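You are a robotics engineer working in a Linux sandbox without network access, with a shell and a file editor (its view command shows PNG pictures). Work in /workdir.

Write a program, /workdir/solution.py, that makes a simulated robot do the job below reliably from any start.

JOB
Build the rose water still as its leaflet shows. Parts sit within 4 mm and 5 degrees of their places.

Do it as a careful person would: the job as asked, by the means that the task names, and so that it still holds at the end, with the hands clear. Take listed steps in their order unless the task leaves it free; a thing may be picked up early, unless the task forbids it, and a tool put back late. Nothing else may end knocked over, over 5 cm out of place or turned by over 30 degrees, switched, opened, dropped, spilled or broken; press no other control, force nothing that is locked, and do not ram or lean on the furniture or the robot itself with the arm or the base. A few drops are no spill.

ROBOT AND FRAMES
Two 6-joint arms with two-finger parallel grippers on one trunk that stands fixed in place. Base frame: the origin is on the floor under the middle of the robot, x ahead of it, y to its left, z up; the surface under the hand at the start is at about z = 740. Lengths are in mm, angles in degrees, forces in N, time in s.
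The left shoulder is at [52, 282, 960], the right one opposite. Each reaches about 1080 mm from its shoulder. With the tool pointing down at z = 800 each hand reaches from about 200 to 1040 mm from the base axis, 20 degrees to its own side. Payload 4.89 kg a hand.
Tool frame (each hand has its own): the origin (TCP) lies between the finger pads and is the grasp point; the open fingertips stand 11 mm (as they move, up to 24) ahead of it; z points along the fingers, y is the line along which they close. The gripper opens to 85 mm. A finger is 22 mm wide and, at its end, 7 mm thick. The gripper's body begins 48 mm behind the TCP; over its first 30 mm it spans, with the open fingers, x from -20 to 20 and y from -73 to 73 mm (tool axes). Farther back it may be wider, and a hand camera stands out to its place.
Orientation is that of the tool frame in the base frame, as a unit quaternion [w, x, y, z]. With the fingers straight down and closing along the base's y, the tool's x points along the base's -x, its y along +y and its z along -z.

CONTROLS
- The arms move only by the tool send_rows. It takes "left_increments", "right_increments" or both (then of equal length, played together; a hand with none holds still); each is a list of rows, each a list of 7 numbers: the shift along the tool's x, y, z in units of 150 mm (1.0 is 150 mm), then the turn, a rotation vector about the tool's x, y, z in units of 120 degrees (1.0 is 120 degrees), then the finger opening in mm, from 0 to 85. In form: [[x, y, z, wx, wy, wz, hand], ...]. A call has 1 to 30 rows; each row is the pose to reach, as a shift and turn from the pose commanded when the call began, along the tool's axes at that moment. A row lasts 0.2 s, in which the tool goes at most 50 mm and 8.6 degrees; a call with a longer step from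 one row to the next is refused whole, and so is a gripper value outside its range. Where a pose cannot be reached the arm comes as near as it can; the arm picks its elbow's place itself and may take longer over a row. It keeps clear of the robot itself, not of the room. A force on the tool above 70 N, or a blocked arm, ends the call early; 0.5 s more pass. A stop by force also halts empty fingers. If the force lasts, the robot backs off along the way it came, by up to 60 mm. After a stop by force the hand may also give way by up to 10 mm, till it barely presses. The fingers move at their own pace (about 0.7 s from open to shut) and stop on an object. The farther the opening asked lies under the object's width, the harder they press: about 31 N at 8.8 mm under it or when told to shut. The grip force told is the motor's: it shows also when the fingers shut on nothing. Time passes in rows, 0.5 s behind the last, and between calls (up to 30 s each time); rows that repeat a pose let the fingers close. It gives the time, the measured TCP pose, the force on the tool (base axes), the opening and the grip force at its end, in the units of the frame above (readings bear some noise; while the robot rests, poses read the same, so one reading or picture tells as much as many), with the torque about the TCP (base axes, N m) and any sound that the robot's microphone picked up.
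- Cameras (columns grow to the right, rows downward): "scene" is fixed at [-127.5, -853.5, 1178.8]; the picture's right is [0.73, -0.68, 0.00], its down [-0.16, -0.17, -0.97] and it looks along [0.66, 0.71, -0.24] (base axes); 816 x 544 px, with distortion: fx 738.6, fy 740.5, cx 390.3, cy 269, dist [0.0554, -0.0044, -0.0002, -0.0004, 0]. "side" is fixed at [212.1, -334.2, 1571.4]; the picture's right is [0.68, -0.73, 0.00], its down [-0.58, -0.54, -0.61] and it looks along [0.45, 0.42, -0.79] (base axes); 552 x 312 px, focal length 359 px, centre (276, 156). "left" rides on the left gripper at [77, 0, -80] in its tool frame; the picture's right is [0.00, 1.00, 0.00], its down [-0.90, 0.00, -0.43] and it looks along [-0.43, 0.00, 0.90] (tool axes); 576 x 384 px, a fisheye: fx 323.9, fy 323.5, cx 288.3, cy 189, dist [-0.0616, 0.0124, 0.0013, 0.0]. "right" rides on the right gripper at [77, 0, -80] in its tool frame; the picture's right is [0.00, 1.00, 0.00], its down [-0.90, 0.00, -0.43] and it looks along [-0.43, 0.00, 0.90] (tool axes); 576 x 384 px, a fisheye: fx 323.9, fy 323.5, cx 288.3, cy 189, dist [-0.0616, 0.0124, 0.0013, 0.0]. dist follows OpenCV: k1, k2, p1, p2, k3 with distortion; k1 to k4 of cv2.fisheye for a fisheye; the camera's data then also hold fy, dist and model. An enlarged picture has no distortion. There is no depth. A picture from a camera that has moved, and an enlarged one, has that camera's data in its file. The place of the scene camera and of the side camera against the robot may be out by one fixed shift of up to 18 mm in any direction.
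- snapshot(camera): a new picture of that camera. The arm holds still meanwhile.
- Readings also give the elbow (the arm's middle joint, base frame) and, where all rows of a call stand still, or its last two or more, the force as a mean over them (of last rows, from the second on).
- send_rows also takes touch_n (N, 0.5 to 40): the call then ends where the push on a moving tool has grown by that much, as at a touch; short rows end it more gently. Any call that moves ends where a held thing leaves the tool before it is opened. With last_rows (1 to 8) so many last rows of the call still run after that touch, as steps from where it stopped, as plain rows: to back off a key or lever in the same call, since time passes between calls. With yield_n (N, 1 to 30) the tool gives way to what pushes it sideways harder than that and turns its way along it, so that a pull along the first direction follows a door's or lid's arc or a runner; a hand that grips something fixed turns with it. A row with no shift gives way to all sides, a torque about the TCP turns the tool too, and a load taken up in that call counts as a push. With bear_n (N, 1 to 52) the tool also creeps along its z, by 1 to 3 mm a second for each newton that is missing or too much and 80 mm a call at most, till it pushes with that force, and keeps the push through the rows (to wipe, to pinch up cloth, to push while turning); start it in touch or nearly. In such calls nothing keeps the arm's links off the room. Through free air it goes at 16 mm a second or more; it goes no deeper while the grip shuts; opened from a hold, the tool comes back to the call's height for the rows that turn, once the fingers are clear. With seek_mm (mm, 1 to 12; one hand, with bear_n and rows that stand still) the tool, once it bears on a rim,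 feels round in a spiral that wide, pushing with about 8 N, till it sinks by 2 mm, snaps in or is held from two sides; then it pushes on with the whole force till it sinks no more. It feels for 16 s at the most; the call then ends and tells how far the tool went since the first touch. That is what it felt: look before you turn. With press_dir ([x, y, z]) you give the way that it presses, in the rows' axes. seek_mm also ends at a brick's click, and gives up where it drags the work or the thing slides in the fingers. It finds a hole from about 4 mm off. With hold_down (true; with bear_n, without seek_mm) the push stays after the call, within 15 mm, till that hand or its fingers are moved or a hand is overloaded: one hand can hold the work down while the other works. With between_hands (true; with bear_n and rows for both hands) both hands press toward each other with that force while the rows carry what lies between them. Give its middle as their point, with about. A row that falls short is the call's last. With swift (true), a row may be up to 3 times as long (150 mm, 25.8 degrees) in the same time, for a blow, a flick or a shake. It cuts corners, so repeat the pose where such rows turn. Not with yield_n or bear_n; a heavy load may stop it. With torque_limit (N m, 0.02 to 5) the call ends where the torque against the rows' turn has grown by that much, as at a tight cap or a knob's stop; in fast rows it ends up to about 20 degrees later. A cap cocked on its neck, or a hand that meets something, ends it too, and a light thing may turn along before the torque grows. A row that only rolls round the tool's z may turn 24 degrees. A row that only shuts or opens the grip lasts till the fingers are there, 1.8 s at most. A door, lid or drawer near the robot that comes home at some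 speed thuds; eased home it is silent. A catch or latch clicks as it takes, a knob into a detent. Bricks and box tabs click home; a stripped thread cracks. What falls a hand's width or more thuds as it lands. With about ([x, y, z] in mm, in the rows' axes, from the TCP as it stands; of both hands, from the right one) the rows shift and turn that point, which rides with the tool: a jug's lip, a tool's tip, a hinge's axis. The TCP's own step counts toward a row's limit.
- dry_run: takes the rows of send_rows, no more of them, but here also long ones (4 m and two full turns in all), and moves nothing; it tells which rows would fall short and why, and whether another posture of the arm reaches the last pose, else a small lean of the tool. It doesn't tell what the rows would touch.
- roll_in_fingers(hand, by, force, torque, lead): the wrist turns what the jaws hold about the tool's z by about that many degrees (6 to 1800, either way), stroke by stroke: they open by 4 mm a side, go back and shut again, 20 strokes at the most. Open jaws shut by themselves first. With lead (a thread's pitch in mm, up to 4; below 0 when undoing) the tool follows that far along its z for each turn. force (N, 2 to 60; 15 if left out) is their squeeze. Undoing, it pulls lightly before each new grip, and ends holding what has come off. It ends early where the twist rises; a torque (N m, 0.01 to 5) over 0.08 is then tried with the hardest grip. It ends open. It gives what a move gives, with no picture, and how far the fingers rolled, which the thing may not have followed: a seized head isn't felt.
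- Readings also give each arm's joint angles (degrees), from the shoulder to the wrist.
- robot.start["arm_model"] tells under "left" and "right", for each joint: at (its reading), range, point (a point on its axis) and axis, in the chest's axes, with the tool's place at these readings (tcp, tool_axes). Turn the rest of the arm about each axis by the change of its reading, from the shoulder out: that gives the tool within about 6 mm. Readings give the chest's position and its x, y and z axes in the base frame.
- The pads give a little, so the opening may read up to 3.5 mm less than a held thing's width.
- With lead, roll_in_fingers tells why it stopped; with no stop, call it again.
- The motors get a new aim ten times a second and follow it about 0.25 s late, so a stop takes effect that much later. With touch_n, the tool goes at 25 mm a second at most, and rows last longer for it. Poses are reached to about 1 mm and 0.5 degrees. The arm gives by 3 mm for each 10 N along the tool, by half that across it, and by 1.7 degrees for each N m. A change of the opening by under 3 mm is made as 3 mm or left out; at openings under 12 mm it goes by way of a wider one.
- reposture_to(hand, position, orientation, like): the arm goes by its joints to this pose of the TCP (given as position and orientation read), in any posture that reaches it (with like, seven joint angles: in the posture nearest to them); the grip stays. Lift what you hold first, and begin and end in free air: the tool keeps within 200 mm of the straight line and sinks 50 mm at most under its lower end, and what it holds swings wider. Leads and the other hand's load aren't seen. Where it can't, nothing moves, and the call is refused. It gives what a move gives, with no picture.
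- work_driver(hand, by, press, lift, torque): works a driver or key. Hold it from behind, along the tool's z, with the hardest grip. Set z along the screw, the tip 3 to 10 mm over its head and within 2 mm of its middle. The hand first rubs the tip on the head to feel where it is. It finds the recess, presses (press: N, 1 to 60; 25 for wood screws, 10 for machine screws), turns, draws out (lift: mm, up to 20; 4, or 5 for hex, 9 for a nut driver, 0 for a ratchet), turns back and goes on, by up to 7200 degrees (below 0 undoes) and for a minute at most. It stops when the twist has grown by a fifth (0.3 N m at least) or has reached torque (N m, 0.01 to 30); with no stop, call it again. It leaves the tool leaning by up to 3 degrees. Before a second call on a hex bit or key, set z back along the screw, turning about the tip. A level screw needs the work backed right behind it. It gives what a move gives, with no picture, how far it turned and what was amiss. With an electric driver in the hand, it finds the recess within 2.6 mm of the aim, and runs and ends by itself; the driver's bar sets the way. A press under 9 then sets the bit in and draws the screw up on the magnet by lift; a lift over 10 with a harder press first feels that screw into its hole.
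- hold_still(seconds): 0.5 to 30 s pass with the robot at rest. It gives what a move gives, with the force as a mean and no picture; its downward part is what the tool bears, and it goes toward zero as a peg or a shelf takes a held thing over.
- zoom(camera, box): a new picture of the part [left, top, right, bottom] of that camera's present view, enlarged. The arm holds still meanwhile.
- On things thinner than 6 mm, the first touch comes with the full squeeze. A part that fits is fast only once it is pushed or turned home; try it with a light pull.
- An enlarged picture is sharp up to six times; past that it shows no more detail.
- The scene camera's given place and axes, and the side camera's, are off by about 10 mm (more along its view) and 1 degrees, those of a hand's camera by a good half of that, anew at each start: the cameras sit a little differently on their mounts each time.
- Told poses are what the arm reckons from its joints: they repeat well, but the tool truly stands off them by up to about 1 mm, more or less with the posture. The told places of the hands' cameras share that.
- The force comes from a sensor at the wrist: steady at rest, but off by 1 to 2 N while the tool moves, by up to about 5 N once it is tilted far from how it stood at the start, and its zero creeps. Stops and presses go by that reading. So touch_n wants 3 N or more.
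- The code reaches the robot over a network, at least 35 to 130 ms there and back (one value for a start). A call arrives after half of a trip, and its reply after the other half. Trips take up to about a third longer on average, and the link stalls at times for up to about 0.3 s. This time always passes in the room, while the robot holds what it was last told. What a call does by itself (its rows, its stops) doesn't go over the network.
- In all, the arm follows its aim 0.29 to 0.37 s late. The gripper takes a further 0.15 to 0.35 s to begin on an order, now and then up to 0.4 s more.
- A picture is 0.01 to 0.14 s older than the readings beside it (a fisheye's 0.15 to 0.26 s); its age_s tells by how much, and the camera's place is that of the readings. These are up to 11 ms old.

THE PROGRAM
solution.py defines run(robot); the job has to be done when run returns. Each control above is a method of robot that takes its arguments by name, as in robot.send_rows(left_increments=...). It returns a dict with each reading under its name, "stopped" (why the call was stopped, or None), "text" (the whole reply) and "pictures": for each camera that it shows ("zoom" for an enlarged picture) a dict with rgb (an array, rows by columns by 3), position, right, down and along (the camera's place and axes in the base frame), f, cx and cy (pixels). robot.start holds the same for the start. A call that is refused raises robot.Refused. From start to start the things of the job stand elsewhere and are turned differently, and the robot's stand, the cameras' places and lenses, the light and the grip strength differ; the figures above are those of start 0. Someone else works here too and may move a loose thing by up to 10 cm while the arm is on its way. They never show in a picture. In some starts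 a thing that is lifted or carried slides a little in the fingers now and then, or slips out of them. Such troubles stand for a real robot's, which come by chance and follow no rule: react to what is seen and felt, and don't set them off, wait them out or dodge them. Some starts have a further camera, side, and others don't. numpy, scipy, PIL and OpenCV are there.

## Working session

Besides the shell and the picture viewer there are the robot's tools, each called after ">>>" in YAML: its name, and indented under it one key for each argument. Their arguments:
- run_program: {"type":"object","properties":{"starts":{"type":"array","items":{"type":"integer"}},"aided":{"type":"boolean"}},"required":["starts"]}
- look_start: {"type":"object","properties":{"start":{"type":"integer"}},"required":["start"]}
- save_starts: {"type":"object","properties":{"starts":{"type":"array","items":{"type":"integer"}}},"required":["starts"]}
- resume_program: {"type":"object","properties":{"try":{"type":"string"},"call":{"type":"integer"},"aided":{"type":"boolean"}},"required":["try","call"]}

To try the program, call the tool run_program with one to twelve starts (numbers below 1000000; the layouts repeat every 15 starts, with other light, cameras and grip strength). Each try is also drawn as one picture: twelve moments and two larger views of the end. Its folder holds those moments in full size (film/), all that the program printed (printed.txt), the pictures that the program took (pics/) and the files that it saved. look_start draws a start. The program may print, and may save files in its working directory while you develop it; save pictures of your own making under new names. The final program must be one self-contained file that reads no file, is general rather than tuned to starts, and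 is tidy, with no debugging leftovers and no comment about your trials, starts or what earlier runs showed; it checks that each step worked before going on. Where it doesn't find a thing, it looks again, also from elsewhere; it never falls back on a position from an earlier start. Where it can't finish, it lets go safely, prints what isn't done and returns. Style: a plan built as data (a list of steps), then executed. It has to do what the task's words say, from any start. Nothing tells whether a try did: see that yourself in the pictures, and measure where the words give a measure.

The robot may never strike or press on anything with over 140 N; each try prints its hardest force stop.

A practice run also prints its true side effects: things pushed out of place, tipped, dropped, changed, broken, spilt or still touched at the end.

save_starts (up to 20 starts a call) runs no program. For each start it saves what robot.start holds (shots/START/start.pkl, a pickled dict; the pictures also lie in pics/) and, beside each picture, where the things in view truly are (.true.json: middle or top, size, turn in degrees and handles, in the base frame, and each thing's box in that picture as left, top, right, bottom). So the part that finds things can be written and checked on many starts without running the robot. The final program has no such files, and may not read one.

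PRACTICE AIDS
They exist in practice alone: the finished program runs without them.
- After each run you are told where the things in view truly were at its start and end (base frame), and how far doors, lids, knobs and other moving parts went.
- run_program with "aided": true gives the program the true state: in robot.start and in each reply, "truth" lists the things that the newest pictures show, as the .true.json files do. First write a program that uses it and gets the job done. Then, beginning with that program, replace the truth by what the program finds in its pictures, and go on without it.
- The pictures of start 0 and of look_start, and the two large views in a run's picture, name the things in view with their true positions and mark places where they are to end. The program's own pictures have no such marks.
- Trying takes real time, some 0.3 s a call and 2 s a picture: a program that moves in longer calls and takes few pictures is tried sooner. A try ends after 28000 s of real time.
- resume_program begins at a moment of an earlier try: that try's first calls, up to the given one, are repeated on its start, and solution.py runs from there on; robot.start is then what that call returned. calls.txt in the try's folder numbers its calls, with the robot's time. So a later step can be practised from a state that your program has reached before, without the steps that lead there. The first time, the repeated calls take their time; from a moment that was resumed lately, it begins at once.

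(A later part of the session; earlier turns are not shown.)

```bash
cd /workdir; cat src/h_plan.py; cat src/i_job.py
```

```text
# ---------------------------------------------------------------------------------------------------- planning

HOVERS = np.array([100.0, 75.0, 50.0])
BEST_ROOM = 25.0
# How much wider than a part the fingers open where there is room, and where there is less.
FINGER_GAPS = 11.0, 8.0, 6.0
# How far above the table the fingers may let go of a part.
DROP = 6.0
# The degrees that a plan should keep from the joints' limits, so that it still works when a part slides a little.
PLAY = 7.0
RELAY_COST = 3.0
# The frames in which the swan neck can be passed from hand to hand.
MEETINGS = np.array([pose((x, 0, TABLE + 280)) @ spin(yaw) @ pose(rotation=turn([roll, 0, 0]))
                     for x in (580, 680) for yaw in (90, -90) for roll in range(0, 360, 15)])

Load = namedtuple("Load", "name frame origin")
Option = namedtuple("Option", "cost arm grip turn")
Handover = namedtuple("Handover", "arm grip frame")
Move = namedtuple("Move", "cost pick handovers stopover")


def downward(x, y, z, yaw=0, lean=0):
    """A tool pose with the fingers down, leaning away from the camera's side."""
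    return pose((x, y, z), turn(yaw * UP) @ turn([0, 180 - lean, 0]))


def backed(tool, distance):
    return tool @ pose(np.multiply.outer(distance, -UP))


def aside(arm, tool):
    """The way out of a handover: back along the fingers, then to the arm's own side."""
    back = backed(tool, HOVERS[-1])
    return [back, shifted(back, (0, 120 * arm.linkage.side, 0))]


class Space:
    """Measures how much room an arm has among the things on the table and in front of the wall behind the leaflet."""

    def __init__(self, scene, without=None):
        self.table, self.placed, self.doubt = scene.table, scene.placed(without), scene.doubt
        self.wall = scene.frames["leaflet"][0, 3] + 95 if "leaflet" in scene.frames else np.inf
        points = [carry(frame, shape.points) for shape, frame in self.placed]
        self.tree = cKDTree(np.vstack(points + [scene.clutter, -UP]))

    def room_of(self, centres, radii):
        """The least gap between a set of balls and what stands about, for each of a stack of such sets."""
        radii = np.broadcast_to(radii, centres.shape[:-1])
        gaps = np.minimum(centres[..., 2] - self.table, self.wall - centres[..., 0]) - radii
        for size in (radii < 10), (radii >= 10):
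            low = size & (centres[..., 2] - radii < self.tree.maxes[2] + BEST_ROOM)
            if low.any():
                far = self.tree.query(centres[low], distance_upper_bound=radii[low].max() + BEST_ROOM)[0]
                gaps[low] = np.minimum(gaps[low], far - radii[low])
        return np.minimum(gaps.min(axis=-1), BEST_ROOM)

    def hand_room(self, tools, opening):
        balls = hand_balls(round(opening))
        return self.room_of(carry(tools, balls[:, :3]), balls[:, 3])

    def arm_room(self, arm, tools):
        elbow, outer, knuckle, centre = np.swapaxes(arm.linkage.solve(tools)[2], 0, 1)
        forearm = [outer + share * (elbow - outer) for share in np.linspace(0, 0.8, 7)]
        wrist = [(outer + knuckle) / 2, knuckle, (knuckle + centre) / 2]
        return self.room_of(np.stack(forearm + wrist, axis=1), LINK_RADIUS)

    def load_room(self, name, frames):
        points = SHAPES[name].points
        return self.room_of(carry(frames, points[::len(points) // 400 + 1]), 0.0)

    def room(self, arm, tools):
        """The room that an arm has at each of some poses, with the hand as it is now and with what it holds."""
        room = np.minimum(self.hand_room(tools, arm.opening), self.arm_room(arm, tools))
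        return np.minimum(room, self.load_room(arm.load.name, tools @ arm.load.frame)) if arm.load else room

    def opening(self, tool, width):
        """How wide the fingers may open at a pose round a part of some width."""
        return width + max(FINGER_GAPS, key=lambda gap: min(self.hand_room(tool[None], width + gap)[0], 2))

    def lift(self, name, frame):
        """How far a part has to rise from a frame to be clear of what it stands in."""
        heights = np.arange(10.0, 130.0, 4.0)
        clear = self.load_room(name, shifted(frame, heights[:, None] * UP)) > 14
        return heights[np.argmax(clear)] if clear.any() else heights[-1]

    def unseen(self, point, tools):
        """From which of the poses the hand's camera cannot see a point."""
        eyes, hidden = carry(tools, [CAMERA])[:, 0], np.zeros(len(tools), bool)
        for shape, frame in self.placed:
            hidden |= shape.hides(carry(inverse(frame), eyes), carry(inverse(frame), [point])[0])
        return hidden

    def strain(self, arm, path, grip):
        """What it costs an arm to make each of some short moves. The path holds a stack of poses for each stage."""
        stages, count = np.shape(path)[:2]
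        angles, play, _ = arm.linkage.solve(np.concatenate(path))
        angles, play = angles.reshape(stages, count, -1), play.reshape(stages, count).min(axis=0)
        across, tilt = -arm.linkage.side * path[0][:, 1, 3], angle_between(path[0][:, :3, 2], -UP)
        able = (play > 0.5) & (np.ptp(angles, axis=0).max(axis=1) < 70) & (across < 330) & (tilt < 96)
        costs = (2 * ramp(play, 22, 0) ** 2 + 8 * ramp(play, PLAY, 0) + 1.5 * ramp(across, -100, 330) ** 2 +
                 (tilt / 45) ** 2 + np.abs(angles[0, :, 5]) / 400 + self.doubt * np.random.random(count))
        if able.any():
            tools, opening = np.concatenate(np.array(path)[:, able]), grip.width + FINGER_GAPS[-1]
            hand, links = (room.reshape(stages, -1).min(axis=0)
                           for room in (self.hand_room(tools, opening), self.arm_room(arm, tools)))
            costs[able] += (3 * ramp(hand, 18, 2) ** 2 + 8 * ramp(hand, 2, -1.5) +
                            3 * ramp(links, BEST_ROOM, 0) + 10 * ramp(links, 2, -8))
            able[able] = (hand > -1.5) & (links > -8)
        return np.where(able, costs, np.inf)

    def options(self, name, frame, holds):
        """For each arm and grip, the best way to hold a part in a frame, among its turns that look the same."""
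        rise, found = (self.lift(name, frame) + 5) * UP, []
        for arm, grip in holds:
            tools = frame @ SYMMETRY[name] @ grip.tool
            path = [tools, backed(tools, HOVERS[-1] / 2), backed(tools, HOVERS[-1]), shifted(tools, rise)]
            costs = grip.cost + self.strain(arm, path, grip)
            if np.isfinite(costs).any():
                costs += self.unseen(carry(tools[0], [15 * UP])[0], path[2])
                costs += 2 * ramp(angle_between(tools[0, :3, :3] @ CAMERA, UP), 65, 110)
            found.append(Option(costs.min(), arm, grip, SYMMETRY[name][np.argmin(costs)]))
        return found

    def meeting_costs(self, arm, grip):
        """What it costs to hold a part with a grip in each of the meetings, with the arm all on its own side."""
        tools, balls = MEETINGS @ grip.tool, np.array([(0, 0, 0, 14), *WRIST_BALLS])
        hand = arm.linkage.side * carry(tools, balls[:, :3])[..., 1] - balls[:, 3]
        links = arm.linkage.side * arm.linkage.solve(tools)[2][..., 1] - LINK_RADIUS
        own, costs = np.hstack([hand, links]).min(axis=1) > 8, np.full(len(tools), np.inf)
        if own.any():
            costs[own] = self.strain(arm, [tools[own], *aside(arm, tools[own])], grip) / 2
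        return costs

    def route(self, arm, goal):
        """Closely spaced poses that take the hand to a goal with room to spare, or None."""
        ends, ways = np.array([arm.aim, goal]), [[]]
        inward = unit((arm.linkage.root - ends[:, :3, 3]) * [1, 1, 0])
        for height in np.arange(ends[:, 2, 3].max(), self.table + 420, 35):
            rise = (height - ends[:, 2, 3])[:, None] * UP
            for pull in (0, 70, 160, 280):
                first, last = shifted(ends, np.minimum(rise, 70))
                over = list(shifted(ends, rise + pull * inward))
                ways += [over, [first, *over, last]]
        for yaw in (0, 90, -90):
            first, last = shifted(ends, 60 * (UP + inward))
            ways.append([first, downward(560, 250 * arm.linkage.side, self.table + 340, yaw), last])
        ways = [np.array([arm.aim, *way, goal]) for way in ways]
        ways.sort(key=lambda stops: np.linalg.norm(np.diff(stops[:, :3, 3], axis=0), axis=1).sum())
        end_room = self.room(arm, ends)
        for wanted, stops, long_way in itertools.product((20, 8), ways, (False, True)):
            tools = np.concatenate([sweep(stops[i], stops[i + 1], long_way=long_way and i == len(stops) // 2 - 1)
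                                    for i in range(len(stops) - 1)])
            if arm.linkage.follows(np.concatenate([ends[:1], tools])):
                from_ends = np.linalg.norm(tools[:, None, :3, 3] - ends[:, :3, 3], axis=2)
                needed = np.minimum((end_room - 1 + 0.2 * from_ends).min(axis=1), wanted)
                if all(np.all(self.room(arm, tools[some]) >= needed[some]) for some in (np.s_[2::5], np.s_[:])):
                    return tools
        return None


def resting_places(scene, name):
    """Frames in which a part can be put down: in the midst of the kit, where there is most room."""
    kit = np.array([frame[:2, 3] for thing, frame in {**scene.frames, **scene.laid_out}.items() if thing != "leaflet"])
    spots = np.stack(np.meshgrid(*np.linspace(kit.min(axis=0), kit.max(axis=0), 30).T), axis=-1).reshape(-1, 2)
    gaps = np.minimum(cKDTree(Space(scene, name).tree.data[:, :2]).query(spots)[0], 140)
    spots = spots[np.argsort(0.1 * np.abs(spots - (600, 0)).sum(axis=1) - gaps)]
    spots = spots[[0, np.argmax(np.linalg.norm(spots - spots[0], axis=1) > 150)]]
    rests = ([] if name in STANDS else [LAID_OUT[name]]) + FALLEN[name][:1]
    return [centred(name, rest, yaw, [*spot, scene.table])
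            for rest in rests for spot in spots for yaw in rest.yaws[::3]]


def cheapest(choices):
    return min(choices, key=lambda choice: choice.cost)


def direct_move(picks, places):
    return cheapest(Move(pick.cost + place.cost, pick, [], None) for pick, place in zip(picks, places))


def move_by_handover(space, picks, places):
    """The best move in which the hands may pass the part to and fro."""
    meeting = np.array([space.meeting_costs(pick.arm, pick.grip) for pick in picks])
    left = np.array([pick.arm.hand == "left" for pick in picks])
    to_go, handovers = np.array([place.cost for place in places]), [[] for _ in picks]
    for givers in left, ~left, left:
        offers = np.where(givers[:, None], np.inf, meeting + to_go[:, None])
        totals = meeting + offers.min(axis=0) + RELAY_COST
        for giver in np.flatnonzero(givers & (totals.min(axis=1) < to_go)):
            where = np.argmin(totals[giver])
            taker = np.argmin(offers[:, where])
            to_go[giver] = totals[giver, where]
            handovers[giver] = [Handover(picks[taker].arm, picks[taker].grip, MEETINGS[where]), *handovers[taker]]
    return cheapest(Move(pick.cost + rest, pick, ways, None) for pick, rest, ways in zip(picks, to_go, handovers))


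def move_by_stopover(space, name, frame, picks, places):
    """The best move in which the part is put down in a frame and taken anew."""
    picks, places = ([option for option in options if np.isfinite(option.cost)] for options in (picks, places))
    puts = space.options(name, shifted(frame, DROP * UP), [(pick.arm, pick.grip) for pick in picks])
    takes = space.options(name, frame, [(place.arm, place.grip) for place in places])
    first, second = direct_move(picks, puts), direct_move(takes, places)
    return Move(first.cost + second.cost + RELAY_COST, first.pick, [], frame)


def varied(grip, amount):
    """A grip that leans and sits a little differently, at random."""
    pads = pose((fingertip(grip.width) - PAD_DEPTH) * UP)
    lean, depth = amount * np.random.uniform([-8, -3], [8, 0])
    return grip._replace(tool=grip.tool @ nudge([0, 0, depth, 0, lean, 0], pads))


def plan_move(scene, arms, name, goal, variation):
    """The best way to take a part to its goal: directly, from hand to hand, or by way of a stopover on the table."""
    space, holds = Space(scene, name), [(arm, varied(grip, variation)) for arm in arms for grip in GRIPS[name]]
    picks, places = space.options(name, scene.frames[name], holds), space.options(name, goal, holds)
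    direct = direct_move(picks, places)
    if direct.cost <= cheapest(picks).cost + cheapest(places).cost + RELAY_COST + 1:
        return direct
    if name == "neck":
        return move_by_handover(space, picks, places)
    return cheapest([direct, *(move_by_stopover(space, name, frame, picks, places)
                               for frame in resting_places(scene, name))])


# ---------------------------------------------------------------------------------------------------- moving

class Setback(Exception):
    """Something did not go as planned."""


class BadHold(Setback):
    """The held part has to be put down and taken anew."""


def expect(condition, complaint, kind=Setback):
    if not condition:
        raise kind(complaint)


@contextlib.contextmanager
def reported(title):
    """Prints whatever goes wrong in a block and goes on after it, so that the hands are never left in mid-work."""
    try:
        yield
    except Exception as trouble:
        print(f"{title}: {trouble}.")


class Mover:
    """Moves the hands through free air. One works while the other waits at the side."""

    def __init__(self, robot):
        self.robot, self.scene = robot, Scene()
        self.arms = [Arm(robot, hand) for hand in ("left", "right")]

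    def move(self, arm, goal):
        if not alike(arm.aim, goal, 1.5, 0.8):
            tools = Space(self.scene).route(arm, goal)
            expect(tools is not None, f"no free way for the {arm.hand} hand", BadHold)
            arrived = arm.follow(tools, Arm.STEADY if arm.load else Arm.FAST)
            self.check_hold(arm)
            expect(arrived, f"the {arm.hand} hand was stopped on its way")

    def park(self, arm):
        self.move(arm, downward(450, 650 * arm.linkage.side, 1100))

    def travel(self, arm, goal):
        for other in self.arms:
            if other is not arm:
                self.park(other)
        self.move(arm, goal)

    def hover(self, arm, tool):
        """The pose, back along the fingers, from which the hand comes to a tool pose."""
        tools = backed(tool, HOVERS)
        fine = (arm.linkage.solve(tools)[1] > 5) & (Space(self.scene).arm_room(arm, tools) > 2)
        return tools[np.argmax(fine) if fine.any() else -1]

    def check_hold(self, arm):
        if arm.load and arm.width < arm.opening + 2:
            name = arm.load.name
            self.scene.last_seen[name], arm.load = arm.tool @ arm.load.frame, None
            raise Setback(f"the {name} slipped out of the fingers")


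# ---------------------------------------------------------------------------------------------------- looking

SURVEY_HEIGHT = 1090.0
# Where the left hand looks over the table from (x, y, yaw, lean); the right hand mirrors it.
< truncated lines 293-465 >
...er it showed the part."""
        view = self.close_view(arm, [*held(arm.load, arm.tool), *beside])
        pads = backed(view.tool, PAD_DEPTH - fingertip(arm.width))
        found = best_fit(*held(arm.load, view.tool)[0], [view], self.scene.placed(), SLIDES, pads)
        if found.support > EXPECTED:
            arm.load = arm.load._replace(frame=inverse(view.tool) @ found.frame)
        return view, found.support > EXPECTED

    def sight_seats(self, arm, step, view):
        """Notes exactly where the still and the step's seats are."""
        scene, load = self.scene, held(arm.load, view.tool)
        if not self.sight("base", view, [(1, 1, 1, 0, 0, 0.4), (5, 5, 1, 0, 0, 3)], load, scene.riders()):
            scene.last_seen["base"] = scene.frames["base"]
            self.locate("base")
            raise Setback("the still was not where it had been seen")
        for seat in {joint.seat for joint in step.joints} - {"base"}:
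            self.sight(seat, view, [(0.7, 0.7, 1, 0, 0, 0)], load)

    def misfit(self, name, found):
        """How far above its place a fit shows a fitted part. One that is elsewhere counts as lost."""
        off = (carry(found.frame, [SHAPES[name].middle]) - carry(self.scene.frames[name], [SHAPES[name].middle]))[0]
        if found.support < CONVINCING or np.hypot(*off[:2]) > 5 or off[2] < -4:
            self.scene.forget(name)
            raise Setback(f"the {name} is not in its place")
        return off[2]

    def sight_fitted(self, arm, name):
        """Looks whether a part is in its place, and tells how far above it."""
        shape, frame = SHAPES[name], self.scene.frames[name]
        spreads = (0.7, 0.7, 0.7, 0.5, 0.5, 0), (2, 2, 3, 4, 4, 0)
        found = best_fit(shape, frame, [self.close_view(arm, [(shape, frame)])], self.scene.placed(name), spreads)
        if found.support < CONVINCING or apart(shape, frame, found.frame) > 3.5:
            second = self.inspect(name, [frame, shifted(frame, 8 * UP)])
            found = second if second.count else found
        return self.misfit(name, found)

    def review(self):
        """Looks whether the uppermost parts are still in their places, since something may have fallen on them."""
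        fitted = self.scene.fitted
        seats = [joint.seat for step in PLAN if step.part in fitted for joint in step.joints]
        for name in fitted[-3:]:
            if name not in seats:
                found = self.inspect(name, [self.scene.frames[name]])
                if found.count > 100:
                    self.misfit(name, found)

    def vantage(self, arm, step, hover):
        """The pose near the hover from which the camera sees most of the step's seats."""
        scene = self.scene
        offsets = np.array(list(itertools.product((0, -25, 25, -50, 50), (0, -25, 25, -50, 50), (0, 20))), float)
        tools = shifted(hover, offsets)
        fine = (arm.linkage.solve(tools)[1] > 5) & (Space(scene).room(arm, tools) > 10)
        fine[0] = True
        counts = np.ones((len(tools), len(step.joints)))
        for i, (j, joint) in itertools.product(np.flatnonzero(fine), enumerate(step.joints)):
            frame = scene.frames[joint.seat]
            points = self.cameras[arm].at(tools[i]).outline(SHAPES[joint.seat], frame, scene.placed(joint.seat))[0]
            counts[i, j] += np.sum(np.linalg.norm(points - carry(frame, [joint.seat_point]), axis=1) < 55)
        scores = (counts / counts.max(axis=0)).min(axis=1) - np.linalg.norm(offsets, axis=1) / 200
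        return tools[np.argmax(np.where(fine, scores, -np.inf))]


# ---------------------------------------------------------------------------------------------------- the job

TRIES = 12
# How far above its place a part may be felt and still count as seated. A look may be off by twice as much.
SEATED = 1.5
# The push at which a part is taken to bear, the most that the grip passes on, and the push that sends a part home.
TOUCH_FORCE, GRIP_FORCE, HOME_FORCE = 8.0, 16.0, 47.0


class Builder(Watcher):
    """Takes the parts up and fits them."""

    def grasp(self, arm, name, grip):
        arm.set_opening(grip.width - 10)
        expect(-4 < arm.width - grip.width < 2.5, f"the fingers did not close on the {name} as they should")

    def pick(self, name, option):
        arm, scene, hold = option.arm, self.scene, option.turn @ option.grip.tool
        planned = scene.frames[name] @ hold
        opening = Space(scene, name).opening(planned, option.grip.width)
        arm.set_opening(opening)
        self.travel(arm, self.hover(arm, planned))
        self.sight_part(arm, name, 6)
        expect(alike(planned, scene.frames[name] @ hold, 8, 8), f"the {name} has moved")
        above = self.hover(arm, scene.frames[name] @ hold)
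        try:
            expect(arm.glide(above) and arm.feel(scene.frames[name] @ hold), f"the hand met something by the {name}")
            self.sight_part(arm, name, 4)
            if not alike(arm.aim, scene.frames[name] @ hold, 1.2, 1.5):
                expect(arm.feel(scene.frames[name] @ hold), f"the hand met something by the {name}")
            self.grasp(arm, name, option.grip)
        except Setback:
            arm.set_opening(opening)
            arm.glide(above, Arm.SLOW)
            if name in scene.frames:
                scene.forget(name)
            raise
        arm.load = Load(name, inverse(hold), scene.frames.pop(name))
        lifted = arm.glide(shifted(arm.aim, Space(scene).lift(name, arm.load.origin) * UP), Arm.SLOW)
        self.check_hold(arm)
        expect(lifted, f"the {name} does not come free")

    def hand_over(self, giver, handover):
        """Passes the held part to the other hand."""
        name, taker = giver.load.name, handover.arm
        self.travel(giver, handover.frame @ inverse(giver.load.frame))
        self.sight_load(giver)
        tool = giver.tool @ giver.load.frame @ handover.grip.tool
        opening = handover.grip.width + 2 * FINGER_GAPS[0]
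        taker.set_opening(opening)
        self.move(taker, aside(taker, tool)[1])
        leaver = taker
        try:
            expect(taker.glide(aside(taker, tool)[0]) and taker.feel(tool), f"the hand met something by the {name}")
            self.grasp(taker, name, handover.grip)
            leaver, giver.load, taker.load = giver, None, giver.load._replace(frame=inverse(handover.grip.tool))
        finally:
            leaver.set_opening(opening)
            for way_out in aside(leaver, leaver.aim):
                leaver.glide(way_out, Arm.SLOW)

    def orient(self, arm, frames):
        """Of some frames for the held part, and of its turns that look the same, those that suit the arm best."""
        name, grip, space = arm.load.name, Grip(inverse(arm.load.frame), arm.width, 0), Space(self.scene)
        ways = [(space.options(name, frame, [(arm, grip)])[0], frame) for frame in frames]
        option, frame = min(ways, key=lambda way: way[0].cost)
        expect(np.isfinite(option.cost), f"the {name} cannot be put there as it is held", BadHold)
        return frame, option.turn

    def lower(self, arm, frame, slack):
        """Lowers the held part into a frame till it bears, and tells how far above the frame it stopped."""
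        tool = frame @ inverse(arm.load.frame)
        arm.feel(shifted(tool, -slack * UP), 2.0, TOUCH_FORCE, shifted(tool, (arm.aim - tool)[2, 3] * UP))
        arm.let_off()
        self.check_hold(arm)
        return arm.tool[2, 3] - tool[2, 3]

    def release(self, arm, frame):
        opening = Space(self.scene).opening(arm.tool, arm.width + 1)
        self.scene.put(arm.load.name, frame)
        arm.load = None
        arm.set_opening(opening)
        arm.glide(self.hover(arm, arm.aim), Arm.SLOW)

    def put_down(self, arm, frames):
        """Puts the held part down in the handiest of some frames. It may roll, so it has to be looked for anew."""
        name, frame = arm.load.name, np.matmul(*self.orient(arm, shifted(np.array(frames), DROP * UP)))
        above = shifted(frame, (Space(self.scene).lift(name, frame) + 8) * UP)
        self.travel(arm, above @ inverse(arm.load.frame))
        self.sight_load(arm)
        self.move(arm, above @ inverse(arm.load.frame))
        self.lower(arm, frame, DROP + 10)
        self.release(arm, shifted(frame, -DROP * UP))
        self.scene.forget(name)

    def put_away(self, arm):
        """Puts the held part down on the table, or else back where it came from."""
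        try:
            self.put_down(arm, resting_places(self.scene, arm.load.name))
        except BadHold:
            self.put_down(arm, [arm.load.origin])

    def insert(self, arm, step):
        """Fits the held part to the still and lets go. Tells how far short of its place it stands."""
        scene, name = self.scene, step.part
        goal, about = self.orient(arm, [scene.goal(step)])
        lift = Space(scene).lift(name, goal @ about) * UP

        def hover():
            return shifted(scene.goal(step) @ about, lift) @ inverse(arm.load.frame)

        for _ in range(3):
            before = hover()
            self.travel(arm, self.vantage(arm, step, before))
            view, shown = self.sight_load(arm, (SHAPES[name], scene.goal(step)))
            expect(shown, f"the {name} sits askew in the fingers", BadHold)
            self.sight_seats(arm, step, view)
            if alike(before, hover(), 4, 4):
                break
        self.move(arm, hover())
        short = self.lower(arm, scene.goal(step) @ about, 6)
        home = arm.tool[2, 3] - short
        if abs(short - step.depth - 0.5) < 2:
            arm.seek(TOUCH_FORCE, 4)
            short = arm.tool[2, 3] - home
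        if not -5 < short < step.depth - 1.5:
            arm.glide(hover(), Arm.SLOW)
            raise Setback(f"the {name} did not meet its seat as it should")
        if short > SEATED:
            arm.press(home, GRIP_FORCE)
            self.check_hold(arm)
        short = arm.tool[2, 3] - home
        self.release(arm, scene.goal(step) @ about)
        scene.fitted.append(name)
        return short

    def push_home(self, arm, name, short):
        """Presses with the fingertips on the top of a part that stands short of its place; tells how short it stays."""
        start, axes = arm.aim, arm.aim[:3, :3]
        arm.set_opening(GRIPS[name][0].width - 11)
        top = carry(self.scene.frames[name], [SHAPES[name].points[:, 2].max() * UP])[0]
        corner = (-11 * np.clip(axes[2, 0] / 0.1, -1, 1), 0, fingertip(arm.opening))
        tool = pose(top - axes @ corner, axes)
        above = shifted(tool, (short + 8) * UP)
        if arm.feel(above):
            arm.feel(shifted(tool, -4 * UP), 2.0, TOUCH_FORCE)
            arm.let_off()
            if arm.tool[2, 3] - tool[2, 3] > SEATED:
                arm.press(tool[2, 3] - 4, HOME_FORCE)
            short = arm.tool[2, 3] - tool[2, 3]
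            arm.glide(above, Arm.SLOW)
        arm.glide(start, Arm.SLOW)
        return short

    def secure(self, arm, name, short):
        """Sees to it that a part that was let go so far short of its place ends in its place."""
        above = arm.aim
        for _ in range(3):
            felt_home = False
            if short > SEATED:
                self.travel(arm, above)
                felt_home = abs(self.push_home(arm, name, short)) < 2
            short = self.sight_fitted(arm, name)
            if short < 2 * SEATED or felt_home:
                return
        self.scene.forget(name)
        raise Setback(f"the {name} does not go home")

    def take(self, step):
        """Takes the step's part up. Gives the arm that can fit it, or None where it was only brought to a stopover."""
        for variation in (min(self.scene.doubt, 1), 0.7, 1, 1, 1):
            move = plan_move(self.scene, self.arms, step.part, self.scene.goal(step), variation)
            if np.isfinite(move.cost):
                break
        else:
            self.scene.forget(step.part)
            raise Setback(f"the {step.part} cannot be reached")
        arm = move.pick.arm
        self.pick(step.part, move.pick)
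        for handover in move.handovers:
            self.hand_over(arm, handover)
            arm = handover.arm
        if move.stopover is None:
            return arm
        self.put_down(arm, [move.stopover])
        return None

    def recover(self, step):
        """Finds the step's part again, which may also have fallen into its place."""
        scene, name, goal = self.scene, step.part, self.scene.goal(step)
        hints = [scene.last_seen[name]] if name in scene.last_seen else []
        hints += [seat for last in hints for seat in (goal, scene.laid_out.get(name, last))
                  if 1 < apart(SHAPES[name], last, seat) < 80]
        self.locate(name, hints=hints)
        if any(alike(goal @ about, scene.frames[name], 2.5, 9) for about in SYMMETRY[name]):
            scene.put(name, goal)
            scene.fitted.append(name)
        elif hints and np.linalg.norm((hints[0] - scene.frames["base"])[:2, 3]) < 220:
            self.review()

    def advance(self, step):
        """Does what is next to do for a step: finds its part, or takes and fits it."""
        if "base" not in self.scene.frames:
            self.locate("base")
        arm = next((arm for arm in self.arms if arm.load), None)
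        if not arm and step.part not in self.scene.frames:
            self.recover(step)
        if step.part not in self.scene.fitted:
            arm = arm or self.take(step)
        try:
            if arm:
                self.secure(arm, step.part, self.insert(arm, step))
        except Setback as setback:
            if arm.load and (isinstance(setback, BadHold) or self.scene.doubt):
                self.put_away(arm)
            raise

    def to_do(self):
        return [step for step in PLAN if step.part not in self.scene.fitted]

    def build(self):
        """Works through the plan. A step is tried again after a setback, with ever more variation."""
        self.survey()
        tries = Counter()
        while self.to_do():
            step = self.to_do()[0]
            tries[step.part] += 1
            expect(tries[step.part] <= TRIES, f"the {step.part} could not be fitted")
            self.scene.doubt = max(tries[step.part] - 3, 0) / 2
            with reported("Setback"):
                self.advance(step)

    def withdraw(self):
        """Puts down what the hands still hold and takes them out of the way."""
        for arm in self.arms:
            with reported("While withdrawing"):
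                if arm.load:
                    self.put_away(arm)
                self.park(arm)


def run(robot):
    builder = Builder(robot)
    with reported("Cannot go on"):
        builder.build()
    builder.withdraw()
    left = [step.part for step in builder.to_do()]
    print(f"Not fitted: {', '.join(left)}." if left else "The still is built.")
```

```bash
cd /workdir; grep -E 'thermo' runs/021_start207/log.txt | grep -vE 'inspect|climb' | head -60; echo; grep -E 'thermo' runs/021_start207/log.txt | grep -E 'inspect|climb' | awk '{print $1,$2}' | uniq -c; cat runs/020_start207/printed.txt
```

```text
[  85]    finds001 thermometer 14 views 0.28@778,734/71 0.25@810,-280/70 0.20@751,706/70 0.20@763,707/71 0.18@773,712/71 truth [808.0, -280.0, 750.0] 71
[ 921] PICK thermometer left cost 4.0 tilt 16 call 406 real 1400
[ 933]    fit158 sight_part  thermo sup 0.13*/0.14 n104 d[1.2 1.3 0.5] a0.0 err [ -28.  1015.5   -0.7] tilt 71
[ 933] >>> Setback: the thermometer is not where it was seen.
[ 933] LOCATE thermometer call 412
[ 967]    finds162 thermometer 5 views 0.17@761,811/55 0.16@784,714/80 0.16@752,798/66 0.16@757,786/78 0.15@770,783/84 truth [808.0, -280.0, 750.0] 71
[1062]    finds310 thermometer 11 views 0.29@809,-280/71 0.20@806,-272/73 0.18@802,-266/70 0.17@766,715/166 0.17@817,-264/109 truth [808.0, -280.0, 750.0] 71
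[1160]    finds451 thermometer 17 views 0.35@808,-280/71 0.35@808,-280/71 0.35@809,-280/71 0.30@804,-282/89 0.17@828,-284/89 truth [808.0, -280.0, 750.0] 71
[1260]    finds587 thermometer 21 views 0.33@809,-280/71 0.27@804,-282/90 0.21@752,731/55 0.20@753,731/53 0.19@777,718/67 truth [808.0, -280.0, 750.0] 71
[1328]    LOCATED thermometer err [ 1.2 -1.2  0.5] tilt 71 z 2 true tilt 71
[1328] PICK thermometer right cost 2.8 tilt 21 call 553 real 1835
[1345]    fit733 sight_part  thermo sup 0.60*/0.60 n146 d[-0.1 -0.  -0. ] a0.2 err [ 1.1 -1.2  0.4] tilt 71
[1353]    fit734 sight_part  thermo sup 0.59*/0.57 n155 d[-0.3 -0.4 -0.1] a0.0 err [ 0.8 -1.6  0.4] tilt 71
[1365] FORCED DROP thermometer [ 744.9 -302.5  982.3] tilt 47
[1367] >>> Setback: the thermometer slipped out of the fingers.
[1367] LOCATE thermometer call 566
[1401]    finds737 thermometer 5 views 0.27@877,-205/68 0.22@877,-204/69 0.22@877,-205/67 0.21@875,-205/70 0.21@875,-205/71 truth [874.0, -204.0, 750.0] 71
[1419]    LOCATED thermometer err [ 1.1 -2.   0.5] tilt 71 z 2 true tilt 71
[1419] PICK thermometer right cost 3.9 tilt 14 call 590 real 1925
[1437]    fit787 sight_part  thermo sup 0.39*/0.38 n124 d[0.2 0.  0. ] a0.1 err [ 1.3 -1.9  0.5] tilt 71
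[1446]    fit788 sight_part  thermo sup 0.52*/0.52 n68 d[-0.1  0.  -0.1] a0.1 err [ 1.2 -1.9  0.4] tilt 71
[1464]    fit789 sight_load  thermo sup 0.58*/0.60/0.60/0.60 n109 d[ 0.4  0.5 -0.2] a0.2 err [ 1.2 -1.4  1. ] tilt 0
[1524]    PUSHED thermometer 1.8 -> 1.9
[1525]    fit792 sight_fitted thermo sup 0.14/0.50* n129 d[-1.  -0.2  1.9] a0.3 err [ 0.7 -0.5  0.7] tilt 0

      3 [ 943]
     49 [ 984]
      1 [1005] fit212
      1 [1005] fit213
      1 [1005] fit214
      1 [1005] fit215
      1 [1005] fit216
      1 [1005] fit217
      1 [1005] fit218
      1 [1005] fit219
      1 [1005] fit220
      1 [1005] fit221
      1 [1005] fit222
      1 [1005] fit223
      1 [1005] fit224
      1 [1005] fit225
      1 [1005] fit226
      1 [1005] fit227
      1 [1005] fit228
      1 [1005] fit229
      1 [1005] fit230
      1 [1005] fit231
      1 [1005] fit232
      1 [1005] fit233
      1 [1005] fit234
      1 [1005] fit235
      1 [1005] fit236
      1 [1005] fit237
      1 [1005] fit238
      1 [1005] fit239
      1 [1005] fit240
      1 [1005] fit241
      1 [1005] fit242
      1 [1005] fit243
      1 [1005] fit244
      1 [1005] fit245
      1 [1005] fit246
      1 [1005] fit247
      1 [1005] fit248
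      1 [1005] fit249
      1 [1005] fit250
      1 [1005] fit251
      1 [1005] fit252
      1 [1005] fit253
      1 [1005] fit254
      1 [1005] fit255
      1 [1005] fit256
      1 [1005] fit257
      1 [1005] fit258
      1 [1005] fit259
      1 [1005] fit260
      1 [1005] fit261
      1 [1026] fit262
      1 [1026] fit263
      1 [1026] fit264
      1 [1026] fit265
      1 [1026] fit266
      1 [1026] fit267
      1 [1026] fit268
      1 [1026] fit269
      1 [1026] fit270
      1 [1026] fit271
      1 [1026] fit272
      1 [1026] fit273
      1 [1026] fit274
      1 [1026] fit275
      1 [1026] fit276
      1 [1026] fit277
      1 [1026] fit278
      1 [1026] fit279
      1 [1026] fit280
      1 [1026] fit281
      1 [1026] fit282
      1 [1026] fit283
      1 [1026] fit284
      1 [1026] fit285
      1 [1026] fit286
      1 [1026] fit287
      1 [1026] fit288
      1 [1026] fit289
      1 [1026] fit290
      1 [1026] fit291
      1 [1026] fit292
      1 [1026] fit293
      1 [1026] fit294
      1 [1026] fit295
      1 [1026] fit296
      1 [1026] fit297
      1 [1026] fit298
      1 [1026] fit299
      1 [1026] fit300
      1 [1026] fit301
      1 [1026] fit302
      1 [1026] fit303
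      1 [1026] fit304
      1 [1026] fit305
      1 [1026] fit306
      1 [1026] fit307
      1 [1026] fit308
      1 [1026] fit309
      1 [1082] fit311
      1 [1082] fit312
      1 [1082] fit313
      1 [1082] fit314
      1 [1082] fit315
      1 [1082] fit316
      1 [1082] fit317
      1 [1082] fit318
      1 [1082] fit319
      1 [1082] fit320
      1 [1082] fit321
      1 [1082] fit322
      1 [1082] fit323
      1 [1082] fit324
      1 [1082] fit325
      1 [1082] fit326
      1 [1082] fit327
      1 [1082] fit328
      1 [1082] fit329
      1 [1082] fit330
      1 [1082] fit331
      1 [1082] fit332
      1 [1082] fit333
      1 [1082] fit334
      1 [1082] fit335
      1 [1082] fit336
      1 [1082] fit337
      1 [1082] fit338
      1 [1082] fit339
      1 [1082] fit340
      1 [1082] fit341
      1 [1082] fit342
      1 [1082] fit343
      1 [1082] fit344
      1 [1082] fit345
      1 [1082] fit346
      1 [1082] fit347
      1 [1082] fit348
      1 [1082] fit349
      1 [1082] fit350
      1 [1082] fit351
      1 [1082] fit352
      1 [1082] fit353
      1 [1082] fit354
      1 [1082] fit355
      1 [1082] fit356
      1 [1082] fit357
      1 [1082] fit358
      1 [1082] fit359
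      1 [1102] fit360
      1 [1102] fit361
      1 [1102] fit362
      1 [1102] fit363
      1 [1102] fit364
      1 [1102] fit365
      1 [1102] fit366
      1 [1102] fit367
      1 [1102] fit368
      1 [1102] fit369
      1 [1102] fit370
      1 [1102] fit371
      1 [1102] fit372
      1 [1102] fit373
      1 [1102] fit374
      1 [1102] fit375
      1 [1102] fit376
      1 [1102] fit377
      1 [1102] fit378
      1 [1102] fit379
      1 [1102] fit380
      1 [1102] fit381
      1 [1102] fit382
      1 [1102] fit383
      1 [1102] fit384
      1 [1102] fit385
      1 [1102] fit386
      1 [1102] fit387
      1 [1102] fit388
      1 [1102] fit389
      1 [1102] fit390
      1 [1102] fit391
      1 [1102] fit392
      1 [1102] fit393
      1 [1102] fit394
      1 [1102] fit395
      1 [1102] fit396
      1 [1102] fit397
      1 [1102] fit398
      1 [1102] fit399
      1 [1102] fit400
      1 [1102] fit401
      1 [1102] fit402
      1 [1102] fit403
      1 [1102] fit404
      1 [1102] fit405
      1 [1102] fit406
      1 [1122] fit407
      1 [1122] fit408
      1 [1122] fit409
      1 [1122] fit410
      1 [1122] fit411
      1 [1122] fit412
      1 [1122] fit413
      1 [1122] fit414
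      1 [1122] fit415
      1 [1122] fit416
      1 [1122] fit417
      1 [1122] fit418
      1 [1122] fit419
      1 [1122] fit420
      1 [1122] fit421
      1 [1122] fit422
      1 [1122] fit423
      1 [1122] fit424
      1 [1122] fit425
      1 [1122] fit426
      1 [1122] fit427
      1 [1122] fit428
      1 [1122] fit429
      1 [1122] fit430
      1 [1122] fit431
      1 [1122] fit432
      1 [1122] fit433
      1 [1122] fit434
      1 [1122] fit435
      1 [1122] fit436
      1 [1122] fit437
      1 [1122] fit438
      1 [1122] fit439
      1 [1122] fit440
      1 [1122] fit441
      1 [1122] fit442
      1 [1122] fit443
      1 [1122] fit444
      1 [1122] fit445
      1 [1122] fit446
      1 [1122] fit447
      1 [1122] fit448
      1 [1122] fit449
      1 [1122] fit450
      1 [1184] fit452
      1 [1184] fit453
      1 [1184] fit454
      1 [1184] fit455
      1 [1184] fit456
      1 [1184] fit457
      1 [1184] fit458
      1 [1184] fit459
      1 [1184] fit460
      1 [1184] fit461
      1 [1184] fit462
      1 [1184] fit463
      1 [1184] fit464
      1 [1184] fit465
      1 [1184] fit466
      1 [1184] fit467
      1 [1184] fit468
      1 [1184] fit469
      1 [1184] fit470
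      1 [1184] fit471
      1 [1184] fit472
      1 [1184] fit473
      1 [1184] fit474
      1 [1184] fit475
      1 [1184] fit476
      1 [1184] fit477
      1 [1184] fit478
      1 [1184] fit479
      1 [1184] fit480
      1 [1184] fit481
      1 [1184] fit482
      1 [1184] fit483
      1 [1184] fit484
      1 [1184] fit485
      1 [1184] fit486
      1 [1184] fit487
      1 [1184] fit488
      1 [1184] fit489
      1 [1184] fit490
      1 [1184] fit491
      1 [1184] fit492
      1 [1184] fit493
      1 [1184] fit494
      1 [1184] fit495
      1 [1184] fit496
      1 [1184] fit497
      1 [1184] fit498
      1 [1184] fit499
      1 [1184] fit500
      1 [1203] fit501
      1 [1203] fit502
      1 [1203] fit503
      1 [1203] fit504
      1 [1203] fit505
      1 [1203] fit506
      1 [1203] fit507
      1 [1203] fit508
      1 [1203] fit509
      1 [1203] fit510
      1 [1203] fit511
      1 [1203] fit512
      1 [1203] fit513
      1 [1203] fit514
      1 [1203] fit515
      1 [1203] fit516
      1 [1203] fit517
      1 [1203] fit518
      1 [1203] fit519
      1 [1203] fit520
      1 [1203] fit521
      1 [1203] fit522
      1 [1203] fit523
      1 [1203] fit524
      1 [1203] fit525
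      1 [1203] fit526
      1 [1203] fit527
      1 [1203] fit528
      1 [1203] fit529
      1 [1203] fit530
      1 [1203] fit531
      1 [1203] fit532
      1 [1203] fit533
      1 [1203] fit534
      1 [1203] fit535
      1 [1203] fit536
      1 [1203] fit537
      1 [1203] fit538
      1 [1203] fit539
      1 [1203] fit540
      1 [1203] fit541
      1 [1203] fit542
      1 [1203] fit543
      1 [1222] fit544
      1 [1222] fit545
      1 [1222] fit546
      1 [1222] fit547
      1 [1222] fit548
      1 [1222] fit549
      1 [1222] fit550
      1 [1222] fit551
      1 [1222] fit552
      1 [1222] fit553
      1 [1222] fit554
      1 [1222] fit555
      1 [1222] fit556
      1 [1222] fit557
      1 [1222] fit558
      1 [1222] fit559
      1 [1222] fit560
      1 [1222] fit561
      1 [1222] fit562
      1 [1222] fit563
      1 [1222] fit564
      1 [1222] fit565
      1 [1222] fit566
      1 [1222] fit567
      1 [1222] fit568
      1 [1222] fit569
      1 [1222] fit570
      1 [1222] fit571
      1 [1222] fit572
      1 [1222] fit573
      1 [1222] fit574
      1 [1222] fit575
      1 [1222] fit576
      1 [1222] fit577
      1 [1222] fit578
      1 [1222] fit579
      1 [1222] fit580
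      1 [1222] fit581
      1 [1222] fit582
      1 [1222] fit583
      1 [1222] fit584
      1 [1222] fit585
      1 [1222] fit586
      1 [1284] fit588
      1 [1284] fit589
      1 [1284] fit590
      1 [1284] fit591
      1 [1284] fit592
      1 [1284] fit593
      1 [1284] fit594
      1 [1284] fit595
      1 [1284] fit596
      1 [1284] fit597
      1 [1284] fit598
      1 [1284] fit599
      1 [1284] fit600
      1 [1284] fit601
      1 [1284] fit602
      1 [1284] fit603
      1 [1284] fit604
      1 [1284] fit605
      1 [1284] fit606
      1 [1284] fit607
      1 [1284] fit608
      1 [1284] fit609
      1 [1284] fit610
      1 [1284] fit611
      1 [1284] fit612
      1 [1284] fit613
      1 [1284] fit614
      1 [1284] fit615
      1 [1284] fit616
      1 [1284] fit617
      1 [1284] fit618
      1 [1284] fit619
      1 [1284] fit620
      1 [1284] fit621
      1 [1284] fit622
      1 [1284] fit623
      1 [1284] fit624
      1 [1284] fit625
      1 [1284] fit626
      1 [1284] fit627
      1 [1284] fit628
      1 [1284] fit629
      1 [1284] fit630
      1 [1284] fit631
      1 [1284] fit632
      1 [1284] fit633
      1 [1284] fit634
      1 [1284] fit635
      1 [1284] fit636
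      1 [1284] fit637
      1 [1304] fit638
      1 [1304] fit639
      1 [1304] fit640
      1 [1304] fit641
      1 [1304] fit642
      1 [1304] fit643
      1 [1304] fit644
      1 [1304] fit645
      1 [1304] fit646
      1 [1304] fit647
      1 [1304] fit648
      1 [1304] fit649
      1 [1304] fit650
      1 [1304] fit651
      1 [1304] fit652
      1 [1304] fit653
      1 [1304] fit654
      1 [1304] fit655
      1 [1304] fit656
      1 [1304] fit657
      1 [1304] fit658
      1 [1304] fit659
      1 [1304] fit660
      1 [1304] fit661
      1 [1304] fit662
      1 [1304] fit663
      1 [1304] fit664
      1 [1304] fit665
      1 [1304] fit666
      1 [1304] fit667
      1 [1304] fit668
      1 [1304] fit669
      1 [1304] fit670
      1 [1304] fit671
      1 [1304] fit672
      1 [1304] fit673
      1 [1304] fit674
      1 [1304] fit675
      1 [1304] fit676
      1 [1304] fit677
      1 [1304] fit678
      1 [1304] fit679
      1 [1304] fit680
      1 [1304] fit681
      1 [1304] fit682
      1 [1304] fit683
      1 [1328] fit684
      1 [1328] fit685
      1 [1328] fit686
      1 [1328] fit687
      1 [1328] fit688
      1 [1328] fit689
      1 [1328] fit690
      1 [1328] fit691
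      1 [1328] fit692
      1 [1328] fit693
      1 [1328] fit694
      1 [1328] fit695
      1 [1328] fit696
      1 [1328] fit697
      1 [1328] fit698
      1 [1328] fit699
      1 [1328] fit700
      1 [1328] fit701
      1 [1328] fit702
      1 [1328] fit703
      1 [1328] fit704
      1 [1328] fit705
      1 [1328] fit706
      1 [1328] fit707
      1 [1328] fit708
      1 [1328] fit709
      1 [1328] fit710
      1 [1328] fit711
      1 [1328] fit712
      1 [1328] fit713
      1 [1328] fit714
      1 [1328] fit715
      1 [1328] fit716
      1 [1328] fit717
      1 [1328] fit718
      1 [1328] fit719
      1 [1328] fit720
      1 [1328] fit721
      1 [1328] fit722
      1 [1328] fit723
      1 [1328] fit724
      1 [1328] fit725
      1 [1328] fit726
      1 [1328] fit727
      1 [1328] fit728
      1 [1328] fit729
      1 [1328] fit730
      1 [1328] fit731
      1 [1328] fit732
      1 [1376] fit735
      1 [1376] fit736
      1 [1419] fit738
      1 [1419] fit739
      1 [1419] fit740
      1 [1419] fit741
      1 [1419] fit742
      1 [1419] fit743
      1 [1419] fit744
      1 [1419] fit745
      1 [1419] fit746
      1 [1419] fit747
      1 [1419] fit748
      1 [1419] fit749
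      1 [1419] fit750
      1 [1419] fit751
      1 [1419] fit752
      1 [1419] fit753
      1 [1419] fit754
      1 [1419] fit755
      1 [1419] fit756
      1 [1419] fit757
      1 [1419] fit758
      1 [1419] fit759
      1 [1419] fit760
      1 [1419] fit761
      1 [1419] fit762
      1 [1419] fit763
      1 [1419] fit764
      1 [1419] fit765
      1 [1419] fit766
      1 [1419] fit767
      1 [1419] fit768
      1 [1419] fit769
      1 [1419] fit770
      1 [1419] fit771
      1 [1419] fit772
      1 [1419] fit773
      1 [1419] fit774
      1 [1419] fit775
      1 [1419] fit776
      1 [1419] fit777
      1 [1419] fit778
      1 [1419] fit779
      1 [1419] fit780
      1 [1419] fit781
      1 [1419] fit782
      1 [1419] fit783
      1 [1419] fit784
      1 [1419] fit785
      1 [1419] fit786
Setback: the basket slipped out of the fingers.
Setback: the basket is not where it was seen.
Setback: the basket cannot be reached.
Setback: the basket is nowhere to be seen.
Setback: the basket is not where it was seen.
Setback: the basket is nowhere to be seen.
Setback: the basket is not where it was seen.
Setback: the basket is nowhere to be seen.
Setback: the basket is not where it was seen.
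Setback: the basket slipped out of the fingers.
Setback: the cup slipped out of the fingers.
The still is built.
```

```bash
cd /workdir; sed -n 60,250p src/i_job.py
```

```text
            self.scene.last_seen[name], arm.load = arm.tool @ arm.load.frame, None
            raise Setback(f"the {name} slipped out of the fingers")


# ---------------------------------------------------------------------------------------------------- looking

SURVEY_HEIGHT = 1090.0
# Where the left hand looks over the table from (x, y, yaw, lean); the right hand mirrors it.
STATIONS = [(480, 420, 0, 0), (760, 440, 10, 0), (700, 150, 90, 0), (560, 250, -10, 25), (720, 330, -90, 0),
            (780, 110, -10, 0), (470, 100, 0, -5)]
MORE_STATIONS = [(420, 260, 20, -15), (600, 500, 60, 0), (880, 420, 10, 15), (880, 200, -10, 15), (620, 20, 45, 0),
                 (600, 300, -50, 0)]
# How a hand may be turned to look at a spot, and the line of sight that passes its fingers.
LOOKOUTS = np.array([downward(0, 0, 0, yaw, lean) for lean in (0, 15, -15, 30, 45)
                     for yaw in (0, 30, -30, 60, -60, 90, -90)])
SIGHT = unit([-0.25, 0, 0.97])
PAD_BOX = [168, 144, 408, 384]
# Ever greater spreads by which a part may have shifted and turned between the pads, in the tool's axes.
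SLIDES = (0.8, 0.3, 0.8, 0.4, 1, 0.4), (2, 0.4, 2.5, 1.5, 4, 1), (4, 0.5, 5, 3, 12, 2), (7, 0.5, 9, 0.5, 3, 0.5)
# How well the edges in a close view have to support a thing that is expected there, the best of all finds, and a find
# that ends the search. Dark things and glass show fainter edges.
EXPECTED, CONVINCING, SURE = 0.28, 0.37, 0.48
FAINT = {"base": EXPECTED, "flask": CONVINCING}


class Watcher(Mover):
    """Finds things with the hand cameras."""

    def __init__(self, robot):
        super().__init__(robot)
        self.cameras = {arm: Camera(robot.start["pictures"][arm.hand], arm) for arm in self.arms}

    def zoom(self, arm, box):
        return View(self.robot.zoom(camera=arm.hand, box=box)["pictures"]["zoom"], arm)

    def close_view(self, arm, things):
        """An enlarged picture that holds the (shape, frame) things."""
        arm.rest()
        self.check_hold(arm)
        camera = self.cameras[arm].at(arm.tool)
        at = camera.project(np.vstack([carry(frame, shape.points[::7]) for shape, frame in things]))
        at = np.clip(at, 0, camera.size)
        size = np.clip(np.ptp(at, axis=0).max() + 50, 96, camera.size.min())
        corner = np.clip((at.min(axis=0) + at.max(axis=0) - size) / 2, 0, camera.size - size)
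        return self.zoom(arm, [int(edge) for edge in (*corner, *(corner + size))])

    def visits(self, arm, tools):
        """Stops at each of some poses that the hand gets to."""
        for tool in tools:
            with contextlib.suppress(Setback):
                self.travel(arm, tool)
                yield tool

    def wide_views(self, arm, tools):
        return [Wide(self.robot.snapshot(camera=arm.hand)["pictures"][arm.hand], arm, arm.load)
                for _ in self.visits(arm, tools)]

    def tour(self, arm, stations):
        side = arm.linkage.side
        tools = np.array([downward(x, y * side, SURVEY_HEIGHT, yaw * side, lean) for x, y, yaw, lean in stations])
        fine = (arm.linkage.solve(tools)[1] > 3) & (Space(self.scene).room(arm, tools) > 20)
        return self.wide_views(arm, tools[fine])

    def nearer_first(self, point):
        return sorted(self.arms, key=lambda arm: -arm.linkage.side * point[1])

    def lookouts(self, name, point, distance, count):
        """An arm and some poses from which its camera sees a point of a thing from different sides."""
        tools = shifted(LOOKOUTS, point - carry(LOOKOUTS, [CAMERA + distance * SIGHT])[:, 0])
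        tools, space = tools[~Space(self.scene, name).unseen(point, tools)], Space(self.scene)
        for arm in self.nearer_first(point) if len(tools) else []:
            fine = tools[(arm.linkage.solve(tools)[1] > PLAY) & (space.room(arm, tools) > 20)]
            if len(fine) >= count:
                return arm, fine[scattered(carry(fine, [CAMERA])[:, 0], count)]
        return None, []

    def survey(self):
        """Finds the kit, and with it how the cameras sit on the hands."""
        scene, wide, pads = self.scene, [], []
        for arm in self.arms:
            arm.glide(shifted(arm.aim, max(SURVEY_HEIGHT - arm.aim[2, 3], 0) * UP))
        for arm in self.arms:
            wide += self.tour(arm, STATIONS)
            for opening in (50, 20):
                arm.set_opening(opening)
                pads.append(self.zoom(arm, PAD_BOX))
            arm.set_opening(85)
            calibrate_on_pads(arm, [view for view in wide + pads if view.arm is arm])
        for names, least in (["base"], 0.12), (LAID_OUT, 0.3):
            scene.search(wide, names, least)
            scene.calibrate(self.arms, wide)
        scene.search(wide, LAID_OUT, 0.24)
        scene.search(wide, ["leaflet"], 0.1)
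        for part in STANDS:
            scene.add_stand(wide, part)
        scene.map_clutter(wide)
        for name in ["base", *GRIPS]:
            with contextlib.suppress(Setback):
                if name not in scene.frames:
                    self.locate(name, wide)
        scene.laid_out = dict(scene.frames)

    def inspect(self, name, guesses):
        """Takes close looks from two sides at a spot where a thing may be, and gives the best fit of some guesses."""
        shape, others, first = SHAPES[name], self.scene.placed(name), guesses[0]
        top = [*bulk(name, first), carry(first, shape.points)[:, 2].max()]
        arm, tools = self.lookouts(name, top, 150 + 1.6 * shape.radius, 2)
        views = [self.close_view(arm, [(shape, guess) for guess in guesses]) for _ in self.visits(arm, tools)]
        if not views:
            return Fit(first, 0.0, 0)
        fits = [best_fit(shape, guess, views, others, [loose_spread(name, guess, size, size, 1) for size in (3, 8)])
                for guess in guesses]
        fits.sort(key=lambda found: -found.support)
        if name != "base":
            fits = [climb(shape, found, views, others) for found in fits[:4]]
        return max(fits, key=lambda found: found.support)

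    def search_rounds(self, name, views):
        """Ever more views in which to look for a thing, each time with the area to search."""
        last = self.scene.last_seen.get(name, np.eye(4))[:3, 3]
        if views:
            yield views, AREA
        elif name in self.scene.last_seen:
            views = self.wide_views(*self.lookouts(name, [*last[:2], self.scene.table + 30], 340, 5))
            if views:
                yield views, (last[:2] - 200, last[:2] + 200)
        for stations, arm in itertools.product((MORE_STATIONS, STATIONS), self.nearer_first(last)):
            views = [*views[-14:], *self.tour(arm, stations)]
            yield views, AREA

    def likely_spots(self, name, views):
        """Ever more spots where a thing may be, each with the views that show it and some guesses of its frame. Those
        near where it was last seen count for more."""
        scene, shape = self.scene, SHAPES[name]
        masked = scene.placed(name, *STANDS.get(name, ())[:1])
        for views, area in self.search_rounds(name, views):
            finds = scene.finds(Evidence(views, masked, scene.table, area), [name])
            if name in scene.last_seen:
                finds.sort(key=lambda find: -find.quality / (300 + apart(shape, scene.last_seen[name], find.frame)))
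            frames = np.array([find.frame for find in finds if find.quality > 0.06])
            for _ in range(3):
                if len(frames):
                    spots = np.array([bulk(name, frame) for frame in frames])
                    near = np.linalg.norm(spots - spots[0], axis=1) < 25
                    yield views, [*frames[near][:8], *scene.frames_at(name, spots[0])]
                    frames = frames[~near]

    def locate(self, name, views=(), hints=()):
        """Looks closely at the frames hinted at, and then at each likely spot, till a thing is surely found. Failing
        that, the best of all finds may do."""
        best = Fit(None, 0.0, 0)
        for views, guesses in itertools.chain([((), [hint]) for hint in hints], self.likely_spots(name, views)):
            found = self.inspect(name, guesses)
            best = max(best, found, key=lambda either: either.support)
            if found.support > (FAINT.get(name, SURE) if views else SURE):
                break
        expect(best.support > FAINT.get(name, CONVINCING), f"the {name} is nowhere to be seen")
        self.scene.put(name, best.frame)
        if name in STANDS:
            self.scene.add_stand(views, name)
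        self.scene.clear_clutter()

    def sight(self, name, view, spreads, load=(), riders=()):
        """Notes exactly where a thing stands, if the view shows it. Its height is known better than a view tells."""
        frame, others = self.scene.frames[name], [*self.scene.placed(name), *load]
        found = best_fit(SHAPES[name], frame, [view], others, spreads, riders=riders)
        if found.support > EXPECTED:
            self.scene.put(name, shifted(found.frame, (frame - found.frame)[2, 3] * UP))
        return found.support > EXPECTED

    def sight_part(self, arm, name, shift):
        """Takes a close look at a loose part."""
        frame = self.scene.frames[name]
        spreads = [loose_spread(name, frame, size, size, 1) for size in (1.5, shift)]
        if not self.sight(name, self.close_view(arm, [(SHAPES[name], frame)]), spreads):
            self.scene.forget(name)
            raise Setback(f"the {name} is not where it was seen")

    def sight_load(self, arm, *beside):
        """Notes how the held part sits in the fingers, from a view that also holds the things beside. Gives the view
        and whether it showed the part."""
        view = self.close_view(arm, [*held(arm.load, arm.tool), *beside])
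        pads = backed(view.tool, PAD_DEPTH - fingertip(arm.width))
        found = best_fit(*held(arm.load, view.tool)[0], [view], self.scene.placed(), SLIDES, pads)
        if found.support > EXPECTED:
            arm.load = arm.load._replace(frame=inverse(view.tool) @ found.frame)
        return view, found.support > EXPECTED

    def sight_seats(self, arm, step, view):
        """Notes exactly where the still and the step's seats are."""
        scene, load = self.scene, held(arm.load, view.tool)
```

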